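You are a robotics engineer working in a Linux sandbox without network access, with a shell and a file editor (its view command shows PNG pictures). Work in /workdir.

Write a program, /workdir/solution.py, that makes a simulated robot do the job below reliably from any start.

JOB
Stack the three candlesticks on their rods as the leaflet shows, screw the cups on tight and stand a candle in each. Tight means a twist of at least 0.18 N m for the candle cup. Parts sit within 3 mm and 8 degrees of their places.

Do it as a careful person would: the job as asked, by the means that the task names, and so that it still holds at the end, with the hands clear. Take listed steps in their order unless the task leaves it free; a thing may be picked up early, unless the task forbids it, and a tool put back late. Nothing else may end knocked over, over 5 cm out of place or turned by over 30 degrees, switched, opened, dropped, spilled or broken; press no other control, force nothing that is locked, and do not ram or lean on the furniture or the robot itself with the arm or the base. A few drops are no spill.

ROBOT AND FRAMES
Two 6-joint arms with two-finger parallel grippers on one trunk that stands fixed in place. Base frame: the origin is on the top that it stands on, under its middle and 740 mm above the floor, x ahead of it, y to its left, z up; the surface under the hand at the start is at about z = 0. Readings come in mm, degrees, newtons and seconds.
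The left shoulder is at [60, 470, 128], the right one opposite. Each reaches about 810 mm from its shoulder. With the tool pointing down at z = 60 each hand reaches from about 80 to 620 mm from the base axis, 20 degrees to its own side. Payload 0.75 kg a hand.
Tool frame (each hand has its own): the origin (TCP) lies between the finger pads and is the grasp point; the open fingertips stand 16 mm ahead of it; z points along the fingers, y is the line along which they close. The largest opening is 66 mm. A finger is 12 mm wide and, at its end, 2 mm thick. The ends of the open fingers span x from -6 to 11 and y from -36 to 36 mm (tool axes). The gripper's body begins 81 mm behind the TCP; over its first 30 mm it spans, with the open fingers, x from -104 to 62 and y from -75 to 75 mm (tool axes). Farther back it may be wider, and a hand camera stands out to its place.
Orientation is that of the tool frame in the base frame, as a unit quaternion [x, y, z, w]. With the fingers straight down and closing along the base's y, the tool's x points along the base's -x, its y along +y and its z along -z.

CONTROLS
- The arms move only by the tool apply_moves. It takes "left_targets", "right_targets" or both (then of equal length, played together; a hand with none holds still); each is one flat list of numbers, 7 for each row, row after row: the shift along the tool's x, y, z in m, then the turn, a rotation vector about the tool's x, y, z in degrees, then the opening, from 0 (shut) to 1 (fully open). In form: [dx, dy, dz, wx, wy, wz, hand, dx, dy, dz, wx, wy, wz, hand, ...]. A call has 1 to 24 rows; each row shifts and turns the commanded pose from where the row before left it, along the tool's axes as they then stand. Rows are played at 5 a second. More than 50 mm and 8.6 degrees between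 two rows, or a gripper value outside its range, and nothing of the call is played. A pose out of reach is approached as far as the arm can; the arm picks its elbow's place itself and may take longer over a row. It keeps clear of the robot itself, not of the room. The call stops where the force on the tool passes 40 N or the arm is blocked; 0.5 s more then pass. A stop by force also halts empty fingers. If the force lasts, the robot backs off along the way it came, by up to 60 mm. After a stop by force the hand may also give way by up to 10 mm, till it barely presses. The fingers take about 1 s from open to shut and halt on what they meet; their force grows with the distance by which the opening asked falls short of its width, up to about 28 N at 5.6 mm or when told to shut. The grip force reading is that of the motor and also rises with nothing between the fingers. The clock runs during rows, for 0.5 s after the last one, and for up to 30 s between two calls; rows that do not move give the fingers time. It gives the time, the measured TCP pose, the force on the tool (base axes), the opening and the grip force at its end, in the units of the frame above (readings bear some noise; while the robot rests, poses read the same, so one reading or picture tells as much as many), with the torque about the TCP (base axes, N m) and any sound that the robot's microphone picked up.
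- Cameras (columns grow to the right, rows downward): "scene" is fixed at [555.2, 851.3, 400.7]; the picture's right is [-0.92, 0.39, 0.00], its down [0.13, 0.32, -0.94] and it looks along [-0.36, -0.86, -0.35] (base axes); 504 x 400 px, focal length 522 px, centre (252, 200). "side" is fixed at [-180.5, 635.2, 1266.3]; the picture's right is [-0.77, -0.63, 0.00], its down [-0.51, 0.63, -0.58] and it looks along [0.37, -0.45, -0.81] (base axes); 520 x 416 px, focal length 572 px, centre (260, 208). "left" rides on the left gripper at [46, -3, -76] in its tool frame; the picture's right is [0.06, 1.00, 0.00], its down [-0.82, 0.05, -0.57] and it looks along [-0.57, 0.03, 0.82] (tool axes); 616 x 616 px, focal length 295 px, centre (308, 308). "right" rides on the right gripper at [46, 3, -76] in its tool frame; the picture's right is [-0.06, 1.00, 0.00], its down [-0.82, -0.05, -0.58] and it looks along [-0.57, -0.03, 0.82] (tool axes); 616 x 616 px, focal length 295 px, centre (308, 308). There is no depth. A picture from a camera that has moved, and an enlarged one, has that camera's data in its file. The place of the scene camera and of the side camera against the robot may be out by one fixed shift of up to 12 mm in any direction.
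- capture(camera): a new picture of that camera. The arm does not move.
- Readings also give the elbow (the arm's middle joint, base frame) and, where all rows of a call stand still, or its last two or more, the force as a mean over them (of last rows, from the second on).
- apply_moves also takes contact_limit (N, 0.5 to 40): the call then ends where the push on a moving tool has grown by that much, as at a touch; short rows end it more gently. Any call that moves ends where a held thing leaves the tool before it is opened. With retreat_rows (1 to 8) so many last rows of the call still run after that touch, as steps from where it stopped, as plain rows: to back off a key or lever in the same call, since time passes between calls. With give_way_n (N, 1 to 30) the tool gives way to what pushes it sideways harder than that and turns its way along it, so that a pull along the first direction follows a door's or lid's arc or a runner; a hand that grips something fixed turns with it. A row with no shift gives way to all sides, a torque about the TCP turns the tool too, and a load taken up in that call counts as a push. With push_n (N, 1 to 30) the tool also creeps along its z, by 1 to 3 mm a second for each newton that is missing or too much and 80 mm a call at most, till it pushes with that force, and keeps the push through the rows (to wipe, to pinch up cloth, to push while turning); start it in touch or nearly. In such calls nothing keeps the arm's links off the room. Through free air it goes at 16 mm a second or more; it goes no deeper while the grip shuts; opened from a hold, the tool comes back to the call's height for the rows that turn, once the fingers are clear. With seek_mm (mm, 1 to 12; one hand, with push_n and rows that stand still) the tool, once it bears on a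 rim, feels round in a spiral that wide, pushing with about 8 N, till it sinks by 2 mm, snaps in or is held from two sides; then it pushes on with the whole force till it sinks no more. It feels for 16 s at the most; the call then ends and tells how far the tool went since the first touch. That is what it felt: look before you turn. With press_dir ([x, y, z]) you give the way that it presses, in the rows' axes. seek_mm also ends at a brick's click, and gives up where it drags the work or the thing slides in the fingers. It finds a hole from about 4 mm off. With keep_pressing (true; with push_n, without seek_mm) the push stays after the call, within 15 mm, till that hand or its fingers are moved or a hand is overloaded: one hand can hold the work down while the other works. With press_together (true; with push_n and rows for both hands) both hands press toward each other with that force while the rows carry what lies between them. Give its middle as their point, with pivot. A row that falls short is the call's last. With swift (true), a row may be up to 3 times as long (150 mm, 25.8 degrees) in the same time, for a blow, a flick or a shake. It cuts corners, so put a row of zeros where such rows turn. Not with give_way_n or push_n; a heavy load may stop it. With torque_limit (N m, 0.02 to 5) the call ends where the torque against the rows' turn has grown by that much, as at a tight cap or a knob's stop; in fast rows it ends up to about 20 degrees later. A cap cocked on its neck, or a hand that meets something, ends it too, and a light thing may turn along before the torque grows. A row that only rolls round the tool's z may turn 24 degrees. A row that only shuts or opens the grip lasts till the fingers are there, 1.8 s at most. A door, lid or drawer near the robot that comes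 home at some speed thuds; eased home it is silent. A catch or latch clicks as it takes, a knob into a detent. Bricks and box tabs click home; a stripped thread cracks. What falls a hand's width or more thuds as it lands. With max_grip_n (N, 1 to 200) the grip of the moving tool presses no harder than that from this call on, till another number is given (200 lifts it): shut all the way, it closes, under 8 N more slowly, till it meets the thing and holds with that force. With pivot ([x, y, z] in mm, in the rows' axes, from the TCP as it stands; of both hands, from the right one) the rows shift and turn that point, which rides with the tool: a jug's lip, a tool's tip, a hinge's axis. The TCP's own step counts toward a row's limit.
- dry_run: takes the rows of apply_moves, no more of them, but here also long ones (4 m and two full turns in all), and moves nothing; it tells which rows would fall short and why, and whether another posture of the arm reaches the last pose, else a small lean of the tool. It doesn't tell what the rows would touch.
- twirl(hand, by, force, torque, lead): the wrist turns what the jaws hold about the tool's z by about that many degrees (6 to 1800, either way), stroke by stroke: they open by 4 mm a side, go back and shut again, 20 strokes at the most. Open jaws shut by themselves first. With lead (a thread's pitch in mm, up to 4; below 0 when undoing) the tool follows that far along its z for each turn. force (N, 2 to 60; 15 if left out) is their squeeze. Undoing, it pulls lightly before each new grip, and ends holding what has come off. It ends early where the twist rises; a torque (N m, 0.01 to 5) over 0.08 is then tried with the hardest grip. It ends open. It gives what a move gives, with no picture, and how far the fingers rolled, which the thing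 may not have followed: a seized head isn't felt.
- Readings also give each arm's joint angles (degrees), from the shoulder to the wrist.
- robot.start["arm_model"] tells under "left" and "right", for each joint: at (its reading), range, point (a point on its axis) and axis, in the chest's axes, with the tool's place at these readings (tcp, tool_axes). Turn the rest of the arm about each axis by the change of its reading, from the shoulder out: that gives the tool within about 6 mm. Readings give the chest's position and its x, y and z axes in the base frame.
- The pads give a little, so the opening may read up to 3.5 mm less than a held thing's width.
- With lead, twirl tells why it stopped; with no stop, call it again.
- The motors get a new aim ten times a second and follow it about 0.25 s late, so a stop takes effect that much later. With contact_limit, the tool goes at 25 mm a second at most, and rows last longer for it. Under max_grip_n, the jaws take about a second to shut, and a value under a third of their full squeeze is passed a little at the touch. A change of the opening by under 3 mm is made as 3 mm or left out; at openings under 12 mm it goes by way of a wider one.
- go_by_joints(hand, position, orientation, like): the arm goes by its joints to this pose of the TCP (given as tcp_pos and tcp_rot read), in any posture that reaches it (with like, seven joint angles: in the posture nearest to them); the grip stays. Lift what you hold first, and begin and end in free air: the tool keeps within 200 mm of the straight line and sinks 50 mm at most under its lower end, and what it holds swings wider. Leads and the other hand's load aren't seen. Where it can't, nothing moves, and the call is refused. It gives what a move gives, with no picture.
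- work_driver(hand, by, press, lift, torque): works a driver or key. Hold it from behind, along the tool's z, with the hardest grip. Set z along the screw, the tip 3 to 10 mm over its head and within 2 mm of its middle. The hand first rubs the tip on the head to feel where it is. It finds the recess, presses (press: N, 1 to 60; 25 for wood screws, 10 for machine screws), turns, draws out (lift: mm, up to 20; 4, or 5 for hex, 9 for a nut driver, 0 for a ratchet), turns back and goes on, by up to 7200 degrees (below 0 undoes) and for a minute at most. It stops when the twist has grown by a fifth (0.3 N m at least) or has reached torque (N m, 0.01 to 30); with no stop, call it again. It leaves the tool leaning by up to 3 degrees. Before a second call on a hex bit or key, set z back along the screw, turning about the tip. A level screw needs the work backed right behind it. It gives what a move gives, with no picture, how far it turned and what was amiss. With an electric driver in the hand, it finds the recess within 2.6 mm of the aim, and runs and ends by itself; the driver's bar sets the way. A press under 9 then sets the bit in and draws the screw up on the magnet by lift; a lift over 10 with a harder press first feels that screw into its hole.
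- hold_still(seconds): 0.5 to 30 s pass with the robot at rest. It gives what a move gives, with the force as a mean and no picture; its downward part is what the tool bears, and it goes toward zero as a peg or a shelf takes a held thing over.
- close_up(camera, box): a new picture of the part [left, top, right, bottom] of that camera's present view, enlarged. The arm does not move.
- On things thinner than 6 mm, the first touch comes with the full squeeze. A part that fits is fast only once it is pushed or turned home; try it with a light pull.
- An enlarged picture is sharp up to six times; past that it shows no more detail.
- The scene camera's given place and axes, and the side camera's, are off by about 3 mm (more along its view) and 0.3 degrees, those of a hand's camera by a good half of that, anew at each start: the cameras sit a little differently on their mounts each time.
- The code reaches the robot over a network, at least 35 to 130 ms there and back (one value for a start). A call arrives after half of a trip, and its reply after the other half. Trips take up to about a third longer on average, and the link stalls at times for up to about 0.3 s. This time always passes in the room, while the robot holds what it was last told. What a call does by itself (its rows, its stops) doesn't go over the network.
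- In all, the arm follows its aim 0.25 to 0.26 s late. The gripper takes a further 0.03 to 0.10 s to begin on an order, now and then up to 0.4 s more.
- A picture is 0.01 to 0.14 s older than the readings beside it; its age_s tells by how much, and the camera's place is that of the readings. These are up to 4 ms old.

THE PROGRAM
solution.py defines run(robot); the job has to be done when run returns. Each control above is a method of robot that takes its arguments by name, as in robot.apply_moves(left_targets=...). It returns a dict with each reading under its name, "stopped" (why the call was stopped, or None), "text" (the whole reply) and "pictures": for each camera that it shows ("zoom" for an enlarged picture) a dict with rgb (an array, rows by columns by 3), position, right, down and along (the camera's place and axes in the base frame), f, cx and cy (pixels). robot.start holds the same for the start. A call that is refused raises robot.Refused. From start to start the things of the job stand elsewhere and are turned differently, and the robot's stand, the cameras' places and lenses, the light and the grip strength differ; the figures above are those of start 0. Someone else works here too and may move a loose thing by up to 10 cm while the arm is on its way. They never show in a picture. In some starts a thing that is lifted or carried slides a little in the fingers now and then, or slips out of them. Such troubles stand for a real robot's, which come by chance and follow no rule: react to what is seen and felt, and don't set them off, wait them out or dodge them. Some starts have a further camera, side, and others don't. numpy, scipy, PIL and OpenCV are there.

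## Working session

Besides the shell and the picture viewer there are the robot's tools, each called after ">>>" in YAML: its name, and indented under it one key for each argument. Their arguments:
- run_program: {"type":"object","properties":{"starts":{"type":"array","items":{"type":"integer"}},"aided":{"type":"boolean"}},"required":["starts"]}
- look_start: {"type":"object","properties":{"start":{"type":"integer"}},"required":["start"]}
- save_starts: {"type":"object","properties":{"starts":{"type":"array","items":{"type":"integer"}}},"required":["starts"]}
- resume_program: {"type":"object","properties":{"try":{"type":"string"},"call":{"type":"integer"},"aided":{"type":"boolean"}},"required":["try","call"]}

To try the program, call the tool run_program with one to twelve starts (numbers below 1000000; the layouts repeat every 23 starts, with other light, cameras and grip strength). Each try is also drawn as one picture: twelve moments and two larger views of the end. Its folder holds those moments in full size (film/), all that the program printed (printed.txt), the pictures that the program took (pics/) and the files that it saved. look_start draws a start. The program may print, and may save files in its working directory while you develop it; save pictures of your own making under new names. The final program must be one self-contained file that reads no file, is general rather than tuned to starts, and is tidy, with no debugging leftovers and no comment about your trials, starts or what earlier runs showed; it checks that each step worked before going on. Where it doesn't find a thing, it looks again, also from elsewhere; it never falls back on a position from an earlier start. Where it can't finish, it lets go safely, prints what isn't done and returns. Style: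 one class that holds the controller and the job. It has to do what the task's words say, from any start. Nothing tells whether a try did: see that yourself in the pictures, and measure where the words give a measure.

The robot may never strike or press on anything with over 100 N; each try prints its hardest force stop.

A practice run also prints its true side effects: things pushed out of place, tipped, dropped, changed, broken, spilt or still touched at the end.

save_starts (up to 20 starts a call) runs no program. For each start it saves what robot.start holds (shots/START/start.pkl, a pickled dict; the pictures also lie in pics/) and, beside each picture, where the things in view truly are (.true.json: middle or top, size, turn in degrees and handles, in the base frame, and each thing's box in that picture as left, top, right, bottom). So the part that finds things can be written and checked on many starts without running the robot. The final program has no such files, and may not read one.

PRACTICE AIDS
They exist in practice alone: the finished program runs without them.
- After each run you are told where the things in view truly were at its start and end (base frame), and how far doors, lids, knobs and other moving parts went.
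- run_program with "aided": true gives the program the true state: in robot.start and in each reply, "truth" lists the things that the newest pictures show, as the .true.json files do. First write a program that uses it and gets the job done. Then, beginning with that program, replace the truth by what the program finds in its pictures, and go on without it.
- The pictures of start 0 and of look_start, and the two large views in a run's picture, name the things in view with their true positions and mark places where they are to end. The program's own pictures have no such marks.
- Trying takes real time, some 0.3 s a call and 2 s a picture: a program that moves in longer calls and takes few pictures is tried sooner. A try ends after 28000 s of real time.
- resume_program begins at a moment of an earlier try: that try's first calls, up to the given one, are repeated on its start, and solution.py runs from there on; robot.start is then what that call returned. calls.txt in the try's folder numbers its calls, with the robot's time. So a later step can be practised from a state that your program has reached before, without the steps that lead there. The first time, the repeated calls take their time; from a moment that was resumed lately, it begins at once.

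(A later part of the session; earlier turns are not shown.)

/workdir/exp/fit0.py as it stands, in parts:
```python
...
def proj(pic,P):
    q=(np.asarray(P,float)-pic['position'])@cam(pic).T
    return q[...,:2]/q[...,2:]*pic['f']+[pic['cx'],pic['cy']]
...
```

>>> run_program:
  starts: [29,31,36,37,38,43]
  aided: true

```text
start 29: the program ran to its end; ended at 75 s after 74 calls; force stops 0; side effects: none; picture: runs/008_start29/film.png
truly, at the start (base frame, mm): candlestick plank middle [334.0, -87.0, 97.0], turned -87.0 degrees; bell foot middle [231.0, -351.0, 21.0], turned -64.0 degrees; large bead middle [227.0, -531.0, 17.0], turned -151.0 degrees; turned disc middle [155.0, -92.0, 11.0], turned 156.0 degrees; drip plate middle [478.0, -120.0, 14.0], turned 164.0 degrees; dinner candle middle [110.0, -317.0, 11.0], turned -90.0 degrees; bell foot middle [220.0, 19.0, 21.0], turned -20.0 degrees; turned spool middle [417.0, -428.0, 26.0], turned -177.0 degrees; large bead middle [324.0, 193.0, 25.0], turned -54.0 degrees; turned disc middle [400.0, 268.0, 15.0], turned -6.0 degrees; small bead middle [345.0, 115.0, 20.0], turned -75.0 degrees; drip plate middle [503.0, 247.0, 14.0], turned 161.0 degrees; dinner candle middle [483.0, -352.0, 52.0], turned -151.0 degrees; bell foot middle [464.0, 339.0, 21.0], turned -90.0 degrees; large bead middle [223.0, 171.0, 25.0], turned -113.0 degrees; turned disc middle [184.0, 336.0, 15.0], turned 35.0 degrees
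truly, at the end (base frame, mm): candlestick plank middle [334.0, -87.0, 97.0], turned -87.0 degrees; bell foot middle [231.0, -351.0, 21.0], turned -64.0 degrees; large bead middle [227.0, -531.0, 17.0], turned -151.0 degrees; turned disc middle [155.0, -92.0, 11.0], turned 156.0 degrees; drip plate middle [478.0, -120.0, 14.0], turned 164.0 degrees; dinner candle middle [110.0, -317.0, 11.0], turned -90.0 degrees; bell foot middle [220.0, 19.0, 21.0], turned -20.0 degrees; turned spool middle [417.0, -428.0, 26.0], turned -177.0 degrees; large bead middle [324.0, 193.0, 25.0], turned -54.0 degrees; turned disc middle [400.0, 268.0, 15.0], turned -6.0 degrees; small bead middle [345.0, 115.0, 20.0], turned -75.0 degrees; drip plate middle [503.0, 247.0, 14.0], turned 161.0 degrees; dinner candle middle [483.0, -352.0, 52.0], turned -151.0 degrees; bell foot middle [464.0, 339.0, 21.0], turned -90.0 degrees; large bead middle [223.0, 171.0, 25.0], turned -113.0 degrees; turned disc middle [184.0, 336.0, 15.0], turned 35.0 degrees

start 31: the program ran to its end; ended at 75 s after 74 calls; force stops 0; side effects: none; picture: runs/008_start31/film.png
truly, at the start (base frame, mm): candlestick plank middle [315.0, -65.0, 97.0], turned -90.0 degrees; bell foot middle [426.0, -274.0, 21.0], turned -77.0 degrees; large bead middle [290.0, -552.0, 18.0], turned -173.0 degrees; turned disc middle [273.0, -383.0, 15.0], turned 38.0 degrees; drip plate middle [200.0, -43.0, 14.0], turned -15.0 degrees; dinner candle middle [116.0, -337.0, 11.0], turned 90.0 degrees; bell foot middle [156.0, 320.0, 18.0], turned -140.0 degrees; turned spool middle [197.0, -494.0, 26.0], turned -48.0 degrees; large bead middle [412.0, 215.0, 25.0], turned 136.0 degrees; turned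 disc middle [451.0, 98.0, 15.0], turned 107.0 degrees; small bead middle [383.0, 324.0, 20.0], turned -8.0 degrees; drip plate middle [469.0, 365.0, 14.0], turned 53.0 degrees; dinner candle middle [242.0, -192.0, 52.0], turned -158.0 degrees; bell foot middle [157.0, 198.0, 18.0], turned 160.0 degrees; large bead middle [260.0, 125.0, 25.0], turned -176.0 degrees; turned disc middle [321.0, 307.0, 15.0], turned 166.0 degrees
truly, at the end (base frame, mm): candlestick plank middle [315.0, -65.0, 97.0], turned -90.0 degrees; bell foot middle [426.0, -274.0, 21.0], turned -77.0 degrees; large bead middle [290.0, -552.0, 18.0], turned -173.0 degrees; turned disc middle [273.0, -383.0, 15.0], turned 38.0 degrees; drip plate middle [200.0, -43.0, 14.0], turned -15.0 degrees; dinner candle middle [116.0, -337.0, 11.0], turned 90.0 degrees; bell foot middle [156.0, 320.0, 18.0], turned -140.0 degrees; turned spool middle [197.0, -494.0, 26.0], turned -48.0 degrees; large bead middle [412.0, 215.0, 25.0], turned 136.0 degrees; turned disc middle [451.0, 98.0, 15.0], turned 107.0 degrees; small bead middle [383.0, 324.0, 20.0], turned -8.0 degrees; drip plate middle [469.0, 365.0, 14.0], turned 53.0 degrees; dinner candle middle [242.0, -192.0, 52.0], turned -158.0 degrees; bell foot middle [157.0, 198.0, 18.0], turned 160.0 degrees; large bead middle [260.0, 125.0, 25.0], turned -176.0 degrees; turned disc middle [321.0, 307.0, 15.0], turned 166.0 degrees

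start 36: the program ran to its end; ended at 76 s after 74 calls; force stops 0; side effects: none; picture: runs/008_start36/film.png
truly, at the start (base frame, mm): candlestick plank middle [315.0, -65.0, 97.0], turned -90.0 degrees; bell foot middle [207.0, -36.0, 21.0], turned -52.0 degrees; large bead middle [499.0, -335.0, 25.0], turned 49.0 degrees; turned disc middle [306.0, -365.0, 15.0], turned -157.0 degrees; drip plate middle [439.0, -464.0, 14.0], turned -14.0 degrees; dinner candle middle [278.0, -487.0, 52.0], turned 169.0 degrees; bell foot middle [487.0, 112.0, 21.0], turned 178.0 degrees; turned spool middle [215.0, -220.0, 26.0], turned -24.0 degrees; large bead middle [519.0, 254.0, 25.0], turned 52.0 degrees; turned disc middle [332.0, 221.0, 15.0], turned -98.0 degrees; small bead middle [243.0, 413.0, 13.0], turned 89.0 degrees; drip plate middle [188.0, 384.0, 14.0], turned -112.0 degrees; dinner candle middle [194.0, -569.0, 11.0], turned 0.0 degrees; bell foot middle [172.0, 94.0, 21.0], turned -89.0 degrees; large bead middle [411.0, -14.0, 25.0], turned 61.0 degrees; turned disc middle [238.0, 209.0, 15.0], turned 32.0 degrees
truly, at the end (base frame, mm): candlestick plank middle [315.0, -65.0, 97.0], turned -90.0 degrees; bell foot middle [207.0, -36.0, 21.0], turned -52.0 degrees; large bead middle [499.0, -335.0, 25.0], turned 49.0 degrees; turned disc middle [306.0, -365.0, 15.0], turned -157.0 degrees; drip plate middle [439.0, -464.0, 14.0], turned -14.0 degrees; dinner candle middle [278.0, -487.0, 52.0], turned 169.0 degrees; bell foot middle [487.0, 112.0, 21.0], turned 178.0 degrees; turned spool middle [215.0, -220.0, 26.0], turned -24.0 degrees; large bead middle [519.0, 254.0, 25.0], turned 52.0 degrees; turned disc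 middle [332.0, 221.0, 15.0], turned -98.0 degrees; small bead middle [243.0, 413.0, 13.0], turned 89.0 degrees; drip plate middle [188.0, 384.0, 14.0], turned -112.0 degrees; dinner candle middle [194.0, -569.0, 11.0], turned 0.0 degrees; bell foot middle [172.0, 94.0, 21.0], turned -89.0 degrees; large bead middle [411.0, -14.0, 25.0], turned 61.0 degrees; turned disc middle [238.0, 209.0, 15.0], turned 32.0 degrees

start 37: the program ran to its end; ended at 81 s after 74 calls; force stops 0; side effects: none; picture: runs/008_start37/film.png
truly, at the start (base frame, mm): candlestick plank middle [315.0, -15.0, 97.0], turned -90.0 degrees; bell foot middle [321.0, -212.0, 21.0], turned -81.0 degrees; large bead middle [177.0, -35.0, 25.0], turned 31.0 degrees; turned disc middle [166.0, -311.0, 14.0], turned -75.0 degrees; drip plate middle [433.0, -74.0, 14.0], turned 117.0 degrees; dinner candle middle [469.0, -270.0, 52.0], turned 141.0 degrees; bell foot middle [223.0, 61.0, 21.0], turned 177.0 degrees; turned spool middle [465.0, -419.0, 26.0], turned -119.0 degrees; large bead middle [341.0, 422.0, 25.0], turned -142.0 degrees; turned disc middle [504.0, 268.0, 15.0], turned -31.0 degrees; small bead middle [221.0, 390.0, 20.0], turned -4.0 degrees; drip plate middle [321.0, 197.0, 14.0], turned 5.0 degrees; dinner candle middle [225.0, -520.0, 11.0], turned 0.0 degrees; bell foot middle [370.0, 331.0, 21.0], turned -93.0 degrees; large bead middle [252.0, 556.0, 16.0], turned 75.0 degrees; turned disc middle [155.0, 310.0, 11.0], turned -114.0 degrees
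truly, at the end (base frame, mm): candlestick plank middle [315.0, -15.0, 97.0], turned -90.0 degrees; bell foot middle [321.0, -212.0, 21.0], turned -81.0 degrees; large bead middle [177.0, -35.0, 25.0], turned 31.0 degrees; turned disc middle [166.0, -311.0, 14.0], turned -75.0 degrees; drip plate middle [433.0, -74.0, 14.0], turned 117.0 degrees; dinner candle middle [469.0, -270.0, 52.0], turned 141.0 degrees; bell foot middle [223.0, 61.0, 21.0], turned 177.0 degrees; turned spool middle [465.0, -419.0, 26.0], turned -119.0 degrees; large bead middle [341.0, 422.0, 25.0], turned -142.0 degrees; turned disc middle [504.0, 268.0, 15.0], turned -31.0 degrees; small bead middle [221.0, 390.0, 20.0], turned -4.0 degrees; drip plate middle [321.0, 197.0, 14.0], turned 5.0 degrees; dinner candle middle [225.0, -520.0, 11.0], turned 0.0 degrees; bell foot middle [370.0, 331.0, 21.0], turned -93.0 degrees; large bead middle [252.0, 556.0, 16.0], turned 75.0 degrees; turned disc middle [155.0, 310.0, 11.0], turned -114.0 degrees

start 38: the program ran to its end; ended at 74 s after 74 calls; force stops 0; side effects: none; picture: runs/008_start38/film.png
truly, at the start (base frame, mm): candlestick plank middle [318.0, 7.0, 97.0], turned -173.0 degrees; bell foot middle [483.0, -145.0, 21.0], turned 71.0 degrees; large bead middle [198.0, -385.0, 25.0], turned 1.0 degrees; turned disc middle [190.0, -242.0, 15.0], turned 79.0 degrees; drip plate middle [455.0, -379.0, 14.0], turned 160.0 degrees; dinner candle middle [493.0, -227.0, 52.0], turned 132.0 degrees; bell foot middle [324.0, 246.0, 21.0], turned -7.0 degrees; turned spool middle [270.0, -151.0, 26.0], turned -100.0 degrees; large bead middle [397.0, 416.0, 25.0], turned 125.0 degrees; turned disc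 middle [185.0, 132.0, 15.0], turned 31.0 degrees; small bead middle [184.0, 449.0, 11.0], turned 172.0 degrees; drip plate middle [496.0, 324.0, 14.0], turned -45.0 degrees; dinner candle middle [116.0, -150.0, 11.0], turned -89.0 degrees; bell foot middle [312.0, 399.0, 21.0], turned -169.0 degrees; large bead middle [491.0, 236.0, 25.0], turned 65.0 degrees; turned disc middle [160.0, 228.0, 12.0], turned -82.0 degrees
truly, at the end (base frame, mm): candlestick plank middle [318.0, 7.0, 97.0], turned -173.0 degrees; bell foot middle [483.0, -145.0, 21.0], turned 71.0 degrees; large bead middle [198.0, -385.0, 25.0], turned 1.0 degrees; turned disc middle [190.0, -242.0, 15.0], turned 79.0 degrees; drip plate middle [455.0, -379.0, 14.0], turned 160.0 degrees; dinner candle middle [493.0, -227.0, 52.0], turned 132.0 degrees; bell foot middle [324.0, 246.0, 21.0], turned -7.0 degrees; turned spool middle [270.0, -151.0, 26.0], turned -100.0 degrees; large bead middle [397.0, 416.0, 25.0], turned 125.0 degrees; turned disc middle [185.0, 132.0, 15.0], turned 31.0 degrees; small bead middle [184.0, 449.0, 11.0], turned 172.0 degrees; drip plate middle [496.0, 324.0, 14.0], turned -45.0 degrees; dinner candle middle [116.0, -150.0, 11.0], turned -89.0 degrees; bell foot middle [312.0, 399.0, 21.0], turned -169.0 degrees; large bead middle [491.0, 236.0, 25.0], turned 65.0 degrees; turned disc middle [160.0, 228.0, 12.0], turned -82.0 degrees

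start 43: the program ran to its end; ended at 81 s after 74 calls; force stops 0; side effects: none; picture: runs/008_start43/film.png
truly, at the start (base frame, mm): candlestick plank middle [315.0, -15.0, 97.0], turned -90.0 degrees; bell foot middle [209.0, -138.0, 21.0], turned 39.0 degrees; large bead middle [458.0, -350.0, 25.0], turned -21.0 degrees; turned disc middle [205.0, -301.0, 15.0], turned -157.0 degrees; drip plate middle [298.0, -326.0, 14.0], turned -64.0 degrees; dinner candle middle [121.0, -359.0, 11.0], turned -107.0 degrees; bell foot middle [297.0, 442.0, 19.0], turned -158.0 degrees; turned spool middle [492.0, -56.0, 26.0], turned -13.0 degrees; large bead middle [333.0, 170.0, 25.0], turned 173.0 degrees; turned disc middle [514.0, 297.0, 15.0], turned -110.0 degrees; small bead middle [203.0, 382.0, 20.0], turned 16.0 degrees; drip plate middle [460.0, 210.0, 14.0], turned -177.0 degrees; dinner candle middle [291.0, -221.0, 52.0], turned 108.0 degrees; bell foot middle [177.0, 198.0, 21.0], turned 99.0 degrees; large bead middle [126.0, 11.0, 18.0], turned 108.0 degrees; turned disc middle [223.0, 303.0, 15.0], turned -96.0 degrees
truly, at the end (base frame, mm): candlestick plank middle [315.0, -15.0, 97.0], turned -90.0 degrees; bell foot middle [209.0, -138.0, 21.0], turned 39.0 degrees; large bead middle [458.0, -350.0, 25.0], turned -21.0 degrees; turned disc middle [205.0, -301.0, 15.0], turned -157.0 degrees; drip plate middle [298.0, -326.0, 14.0], turned -64.0 degrees; dinner candle middle [121.0, -359.0, 11.0], turned -107.0 degrees; bell foot middle [297.0, 442.0, 19.0], turned -158.0 degrees; turned spool middle [492.0, -56.0, 26.0], turned -13.0 degrees; large bead middle [333.0, 170.0, 25.0], turned 173.0 degrees;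 turned disc middle [514.0, 297.0, 15.0], turned -110.0 degrees; small bead middle [203.0, 382.0, 20.0], turned 16.0 degrees; drip plate middle [460.0, 210.0, 14.0], turned -177.0 degrees; dinner candle middle [291.0, -221.0, 52.0], turned 108.0 degrees; bell foot middle [177.0, 198.0, 21.0], turned 99.0 degrees; large bead middle [126.0, 11.0, 18.0], turned 108.0 degrees; turned disc middle [223.0, 303.0, 15.0], turned -96.0 degrees
```

```bash
cd /workdir; python3 - <<'E'
import pickle,glob,cv2,numpy as np
rows=[]
for d,k in (('008_start29',11),('008_start36',15),('008_start43',11),('007_start28',3)):
    T,log=pickle.load(open(f'runs/{d}/log.pkl','rb'))
    im=cv2.imdecode(log[k][3]['rgb'],1)[:340]
    L=np.log(cv2.GaussianBlur(im.astype(np.float32),(0,0),.8)+8)
    a=L[...,0]-L[...,2]; b=L[...,1]-(L[...,0]+L[...,2])/2; l=L.mean(2)
    f=np.dstack([(a-.2)*300+40,b*1200+128,(l-3)*90]).clip(0,255).astype(np.uint8)
    dd=np.abs(f.astype(float)-cv2.medianBlur(f,81))
    rows.append(np.hstack([im,np.dstack([f[...,0]]*3),(dd*4).clip(0,255).astype(np.uint8)]))
cv2.imwrite('tmp/m.png',np.vstack(rows)[:,:,::-1])
E
```

```text
(no output)
```

View /workdir/tmp/m.png

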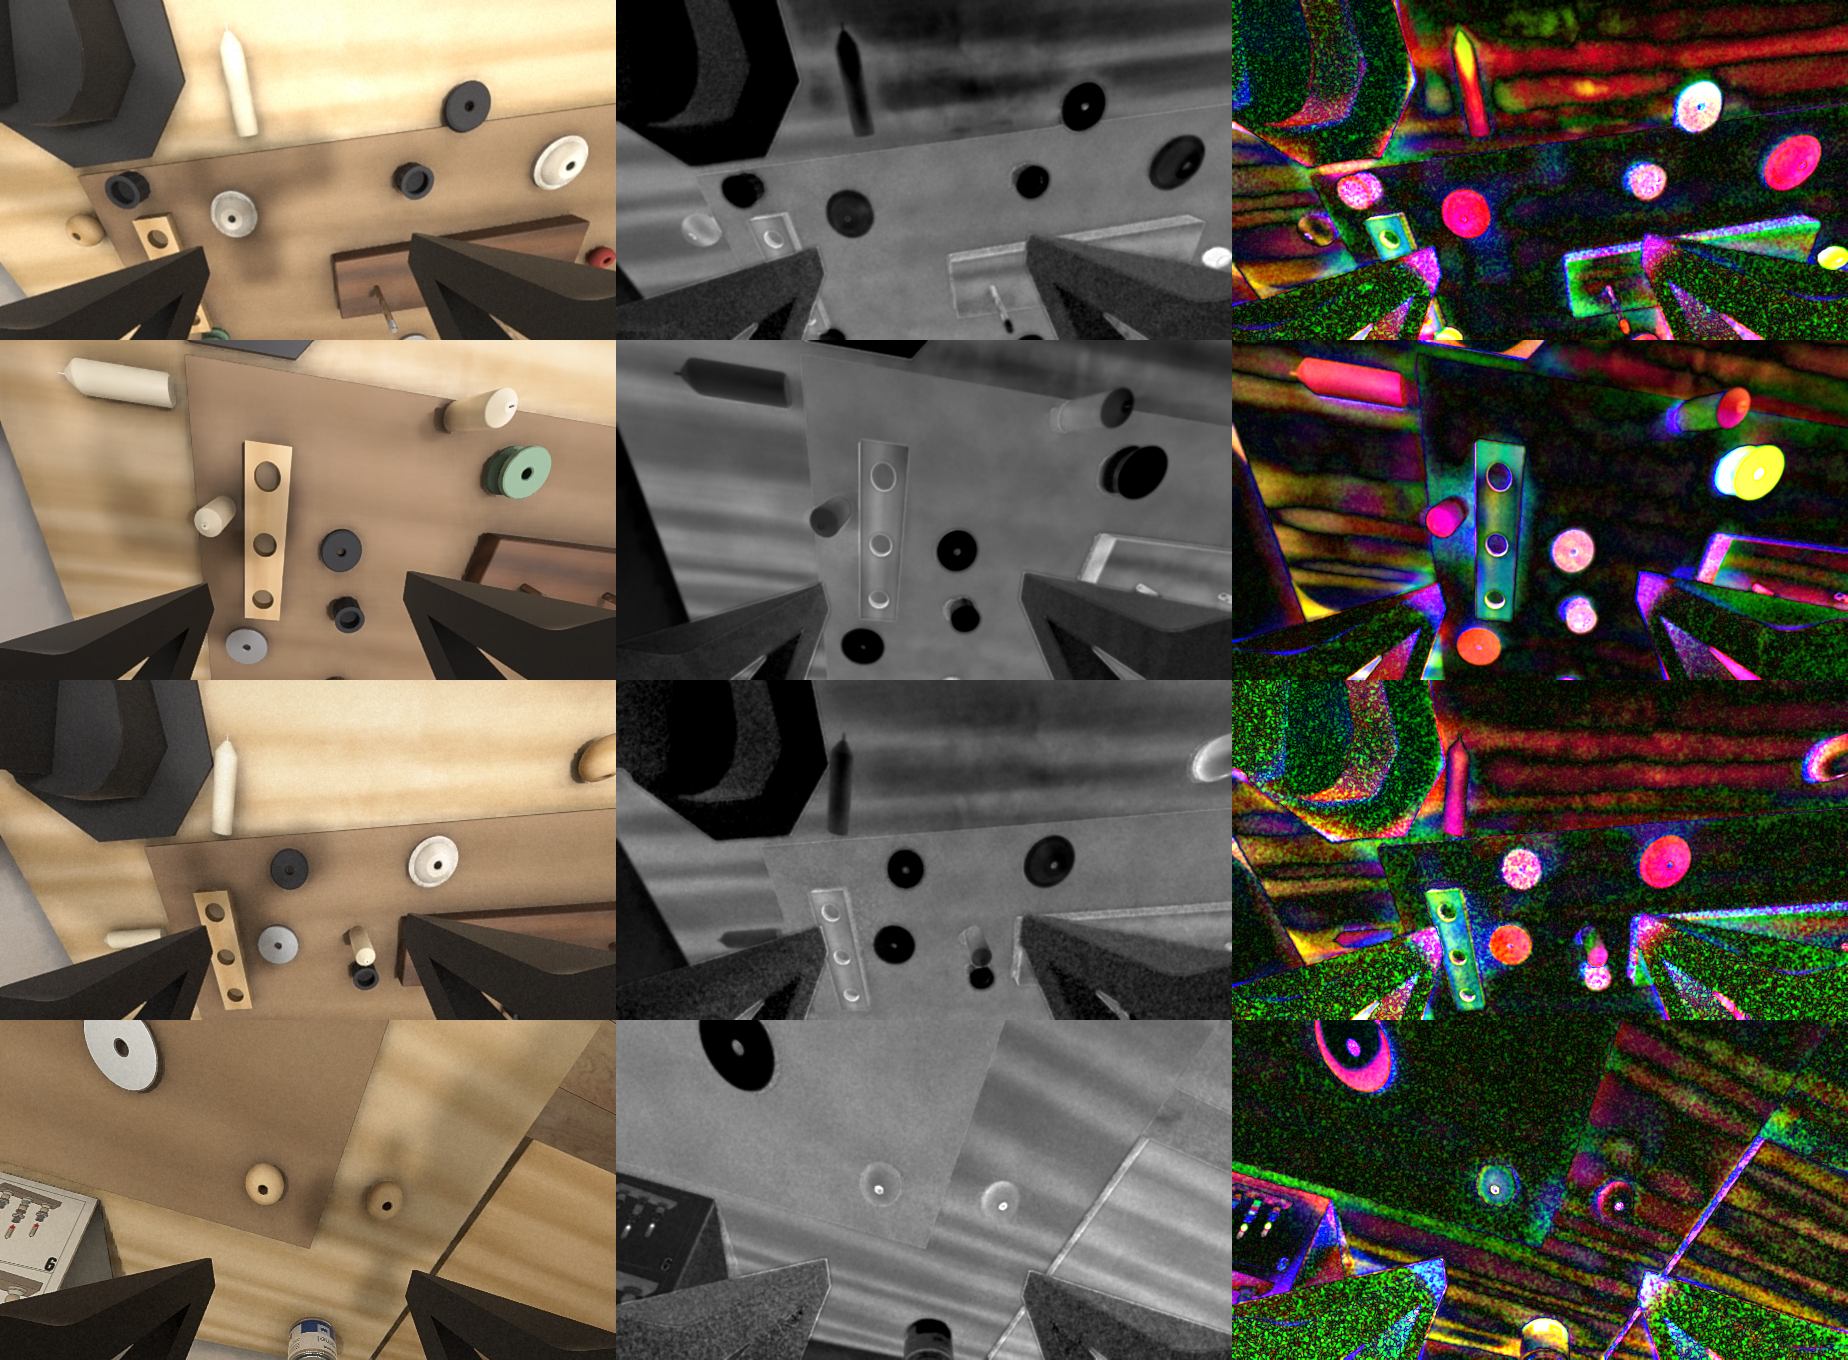

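```bash
cd /workdir
cat > exp/fit1.py <<'E'
import numpy as np, cv2
from functools import lru_cache
from scipy.ndimage import gaussian_filter1d
from numpy.lib.stride_tricks import sliding_window_view
UP=np.array([0,0,1.])
def unit(v): v=np.asarray(v,float); return v/np.maximum(np.linalg.norm(v,axis=-1,keepdims=True),1e-9)
def cross(a,b): return a[...,[1,2,0]]*b[...,[2,0,1]]-a[...,[2,0,1]]*b[...,[1,2,0]]
def frame(a,toward=(1,.01,.02)):
    a=unit(a); y=unit(cross(a,np.asarray(toward,float)+1e-6)); return np.array([cross(y,a),y,a]).T
def cam(pic): return np.array([pic['right'],pic['down'],pic['along']])
def proj(pic,P):
    q=(np.asarray(P,float)-pic['position'])@cam(pic).T
    return q[...,:2]/q[...,2:]*pic['f']+[pic['cx'],pic['cy']]
def ray(pic,u):
    u=(np.asarray(u,float)-[pic['cx'],pic['cy']])/pic['f']
    return np.concatenate([u,np.ones_like(u[...,:1])],-1)@cam(pic)
def inside(prof,r,z):
    a,b=prof,np.roll(prof,-1,0)
    z=z[...,None]; cr=(a[:,1]>z)!=(b[:,1]>z)
    x=a[:,0]+(z-a[:,1])*(b[:,0]-a[:,0])/np.where(b[:,1]==a[:,1],1,b[:,1]-a[:,1])
    return (cr&(x>r[...,None])).sum(-1)%2==1
def contour(prof,C,gap=2.):
    n=len(prof); d=np.roll(prof,-1,0)-prof; L=np.linalg.norm(d,axis=1); t=d/L[:,None]; N=np.c_[t[:,1],-t[:,0]]
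    rho=max(C[0],1e-3)
    rows=[]
    for i in range(n):
        r,z=prof[i]
        if r<.3: continue
        m=int(max(r*6.28/gap,48/gap)); ph=(np.arange(m)+.5)*2*np.pi/m
        f=[N[k,0]*(rho*np.cos(ph)-r)+N[k,1]*(C[1]-z)>0 for k in (i-1,i)]
        rows+=[(r,z,p,0,0,1,i,0) for p in ph[(f[0]|f[1]) if t[i-1]@t[i]<.93 else (f[0]!=f[1])]]
        if N[i,0]<.05: continue
        m=max(1,int(round(L[i]/gap)))
        for s in (np.arange(m)+.5)/m:
            r,z=prof[i]+s*d[i]; c=(r-N[i,1]*(C[1]-z)/N[i,0])/rho
            if abs(c)<.95: rows+=[(r,z,g*np.arccos(c),*t[i],0,i,s) for g in (1,-1)]
    r,z,ph,tr,tz,tp,i,s=np.array(rows).T; c,sn=np.cos(ph),np.sin(ph)
    P=np.c_[r*c,r*sn,z];T=np.c_[tr*c-tp*sn,tr*sn+tp*c,tz]
    Q=P[:,None]+unit([rho,0,C[1]]-P)[:,None]*np.geomspace(1.,80,20)[:,None]
    ok=inside(prof,np.hypot(Q[...,0],Q[...,1]),Q[...,2]).sum(1)<=1
    return P[ok],T[ok],i[ok].astype(int),s[ok]
@lru_cache(None)
def cached(kind,polar,dist,gap):
    p=np.radians(polar*2.);d=1.15**dist
    return contour(PROF[kind],(d*np.sin(p),d*np.cos(p)),gap)[:2]
def outline(pic,kind,c,a,gap=2.):
    v=pic['position']-c; d=np.linalg.norm(v); F=frame(a,v)
    P,T=cached(kind,round(np.degrees(np.arccos(np.clip(v@F[:,2]/d,-1,1)))/2),round(np.log(d)/np.log(1.15)),gap)
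    P,T=P@F.T,T@F.T; u=proj(pic,c+P)
    return P,u,unit(proj(pic,c+P+T*.1)-u)[:,::-1]*[1,-1]
def shrink(pic,k):
    if k>=1: return pic
    w=round(pic['rgb'].shape[1]*k);k=w/pic['rgb'].shape[1]
    return dict(pic,rgb=cv2.resize(pic['rgb'],None,fx=k,fy=k,interpolation=cv2.INTER_AREA),f=pic['f']*k,cx=pic['cx']*k,cy=pic['cy']*k)
def edges(pic,s=.8,floor=.012):
    L=cv2.GaussianBlur(np.log(pic['rgb'].astype(np.float32)+25),(0,0),s)
    gx,gy=cv2.Scharr(L,-1,1,0)/32,cv2.Scharr(L,-1,0,1)/32
    C,S=(gx*gx-gy*gy).mean(2),(2*gx*gy).mean(2); m=np.hypot(C,S)+1e-12; g=np.sqrt(m)
    base=cv2.blur(g,(7,7))
    g=np.maximum(g-.8*base,0); w=g/(g+max(floor,2*np.median(base))*.5+.5*base)/m
    return C*w,S*w
def sweep(E,u,n,reach):
    R=reach;out=0
    i=np.floor(u).astype(int)-R+PAD; ok=(i>=0).all(1)&(i[:,0]<E[0].shape[1]-2*R)&(i[:,1]<E[0].shape[0]-2*R); i=i[ok]
    for M,w in zip(E,(n[:,0]**2-n[:,1]**2,2*n[:,0]*n[:,1])):
        out=out+np.tensordot(w[ok].astype(np.float32),sliding_window_view(M,(2*R+1,2*R+1))[i[:,1],i[:,0]],1)
    return out/len(u)
PAD=60
def cone(a,top,step):
    n=int(4*np.pi/np.radians(step)**2); z=1-(2*np.arange(n)+1)/n; z=z[z>np.cos(np.radians(top))]; ph=np.arange(len(z))*2.39996
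    return np.vstack([unit(a),np.c_[np.sqrt(1-z*z)*np.cos(ph),np.sqrt(1-z*z)*np.sin(ph),z]@frame(a).T])
def search(pic,kind,c,axes,reach,scales=(.94,1,1.06),keep=4,grain=.7):
    c=np.asarray(c,float);depth=(c-pic['position'])@pic['along']
    sm=shrink(pic,depth/pic['f']/grain); E=[np.pad(cv2.GaussianBlur(M,(0,0),1),PAD) for M in edges(sm)]
    R=int(reach*sm['f']/depth)+1; found=[]
    for k in scales:
        ck=pic['position']+(c-pic['position'])*k
        for a in axes:
            P,u,n=outline(sm,kind,ck,a,4.)
            S=sweep(E,u,n,R); j=np.unravel_index(S.argmax(),S.shape)
            found.append((S[j],pic['position']+ray(sm,proj(sm,ck)+[j[1]-R,j[0]-R])*depth*k,a))
    found.sort(key=lambda f:-f[0])
    return found[:keep]
def refine(pic,E,kind,c,a,steps=(1.2,.8,.4),rng=np.random.default_rng(0)):
    c=np.array(c,float);a=unit(a);H=30;size=np.linalg.norm(PROF[kind],axis=1).max()
    for mm in steps:
        P,u,n=outline(pic,kind,c,a)
        v=c-pic['position'];px=pic['f']/(v@pic['along']); step=max(.35,mm*px/10)
        xy=(u[:,None]+n[:,None]*(np.arange(-H,H+1)*step)[:,None]-.5).astype(np.float32)
        g=sum(cv2.remap(M,xy[...,0],xy[...,1],cv2.INTER_LINEAR)*w[:,None] for M,w in zip(E,(n[:,0]**2-n[:,1]**2,2*n[:,0]*n[:,1])))
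        V=frame(v);F=frame(a);B=np.array([V[:,0],V[:,1],v/size])
        J=np.array([((proj(pic,c+P+b*.01)-u)*n).sum(1) for b in (*B,cross(F[:,0],P)/size,cross(F[:,1],P)/size)]).T*100/step
        w,U=np.linalg.eigh(J.T@J/len(J)); W=(U/np.sqrt(w+w.max()*.03)).T
        rows=np.arange(len(u));x=np.zeros(5)
        def score(X,G): 
            s=np.clip(X@J.T+H,0,2*H-1e-3);i=s.astype(int);f=s-i
            return (G[rows,i]*(1-f)+G[rows,i+1]*f).mean(-1)
        for sp in np.geomspace(mm*px/step*.35,.15,9):
            G=gaussian_filter1d(g,max(sp*1.2,.7),axis=1)
            X=x+rng.normal(size=(120,5))@W*sp;s=score(X,G);x=X[np.argsort(-s)[:10]].mean(0)
        c=c+x[:3]@B;a=unit(a+cross(F[:,:2]@x[3:]/size,a))
    return score(x,g),c,a
def locate(pic,kind,c,axes,reach,**k):
    depth=(np.asarray(c)-pic['position'])@pic['along']
    E=edges(shrink(pic,depth/pic['f']/.15),1.)
    sm=shrink(pic,depth/pic['f']/.15)
    return max((refine(sm,E,kind,c,a) for s,c,a in search(pic,kind,c,axes,reach,**k)),key=lambda f:f[0])
def draw(pic,kind,c,a,im=None):
    im=pic['rgb'].copy() if im is None else im
    for u in outline(pic,kind,c,a)[1]: cv2.circle(im,tuple(int(round((x-.5)*16)) for x in u),16,(0,80,255),-1,cv2.LINE_AA,4)
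    return im
def ball(R,h,flat,hole=4.5,ch=1):
    t=np.linspace(-1,1,13)*np.arccos(flat/R)
    return np.array([(hole,-h+ch),(hole+ch,-h)]+list(zip(R*np.cos(t),h*np.sin(t)/np.sin(t[-1])))+[(hole+ch,h),(hole,h-ch)])
def bored(pts,hole=4.5,ch=1):
    h=pts[-1][1]/2
    return np.array([(hole,ch),(hole+ch,0)]+pts+[(hole+ch,2*h),(hole,2*h-ch)])-[0,h]
t=np.linspace(0,1,7)
PROF=dict(
 plate=bored([(26,0),(27,1),(27,9),(26,10)]),
 disc=bored([(20.5,0),(22,1.5),(22,10.5),(20.5,12)]),
 small=ball(14,10.5,9.3),bead=ball(19,16,10),
 spool=bored([(19,0),(20,1),(20,9),(11,9),(11,25),(20,25),(20,33),(19,34)]),
 foot=bored([(27,0),(27,8),(25,10)]+[(22.5*np.cos(a),10+14/np.sin(1.0)*np.sin(a)) for a in t]),
 candle=np.array([(0,0),(11,0),(11,74),(3,86),(0,86)])-[0,43.],
)
E
cat > tmp/t1.py <<'E'
import sys,pickle,time; sys.path.insert(0,'exp')
from fit1 import *
log=pickle.load(open('runs/006_start0/log.pkl','rb'))
ims=[];res=[]
for tag,h,P,w,z in log[:-2]:
    t0=time.time();s,c,a=locate(z,tag,P,cone(UP,9,4),28);print(tag,(c-P).round(1),np.degrees(a[:2]).round(1),round(s,2),round(time.time()-t0,2))
    res.append((c,a))
    ims.append(cv2.resize(draw(z,tag,c,a),(400,400),interpolation=cv2.INTER_AREA))
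pickle.dump(res,open('tmp/res.pkl','wb'))
ims+=[0*ims[0]]*(20-len(ims))
cv2.imwrite('tmp/m.png',np.vstack([np.hstack(ims[i:i+5]) for i in range(0,20,5)])[:,:,::-1])
E
python3 tmp/t1.py
```

```text
foot [  5.3 -12.5  -2.6] [-3.9  1.2] 0.37 0.23
foot [  3.1 -14.4   2.1] [-5.1  0.8] 0.34 0.24
foot [  0.6 -15.7   5.7] [-3.9 -0.6] 0.34 0.22
plate [ 7.7  0.3 -2.3] [-3.6 -1.5] 0.56 0.15
plate [ 2.8 -3.7  5. ] [-3.7 -1.7] 0.55 0.16
plate [ 0.5 -2.3  7.2] [-3.7 -2.5] 0.54 0.15
disc [ 5.3 -4.8 -4.2] [-4.4 -0.5] 0.37 0.13
disc [ 0.5 -9.4  3.4] [-2.9 -2.1] 0.4 0.13
disc [ -2.7 -13.4   7.4] [-3.3 -1.7] 0.39 0.13
small [ 5.2 -1.6 -3.2] [-3.8 -1.6] 0.56 0.11
small [ 0.6 -7.3  4. ] [-3.3 -1.8] 0.55 0.11
small [ -2.5 -11.    7.9] [-3.3 -1.8] 0.54 0.11
bead [-1.2 -9.   4.5] [-3.9 -0.8] 0.46 0.14
bead [ -6.9 -12.7   8. ] [-3.7 -1. ] 0.45 0.12
spool [  3.1 -20.6   1.5] [1.2 4.1] 0.44 0.19
spool [  2.2 -15.7  -8.9] [0.9 4.8] 0.43 0.21
spool [  2.8 -14.7 -14.4] [0.7 5.2] 0.41 0.21
candle [  0.  -11.3  -2.5] [2.3 3.6] 0.53 0.11
candle [  0.3  -6.9 -12.3] [-4.1  3. ] 0.38 0.14
```

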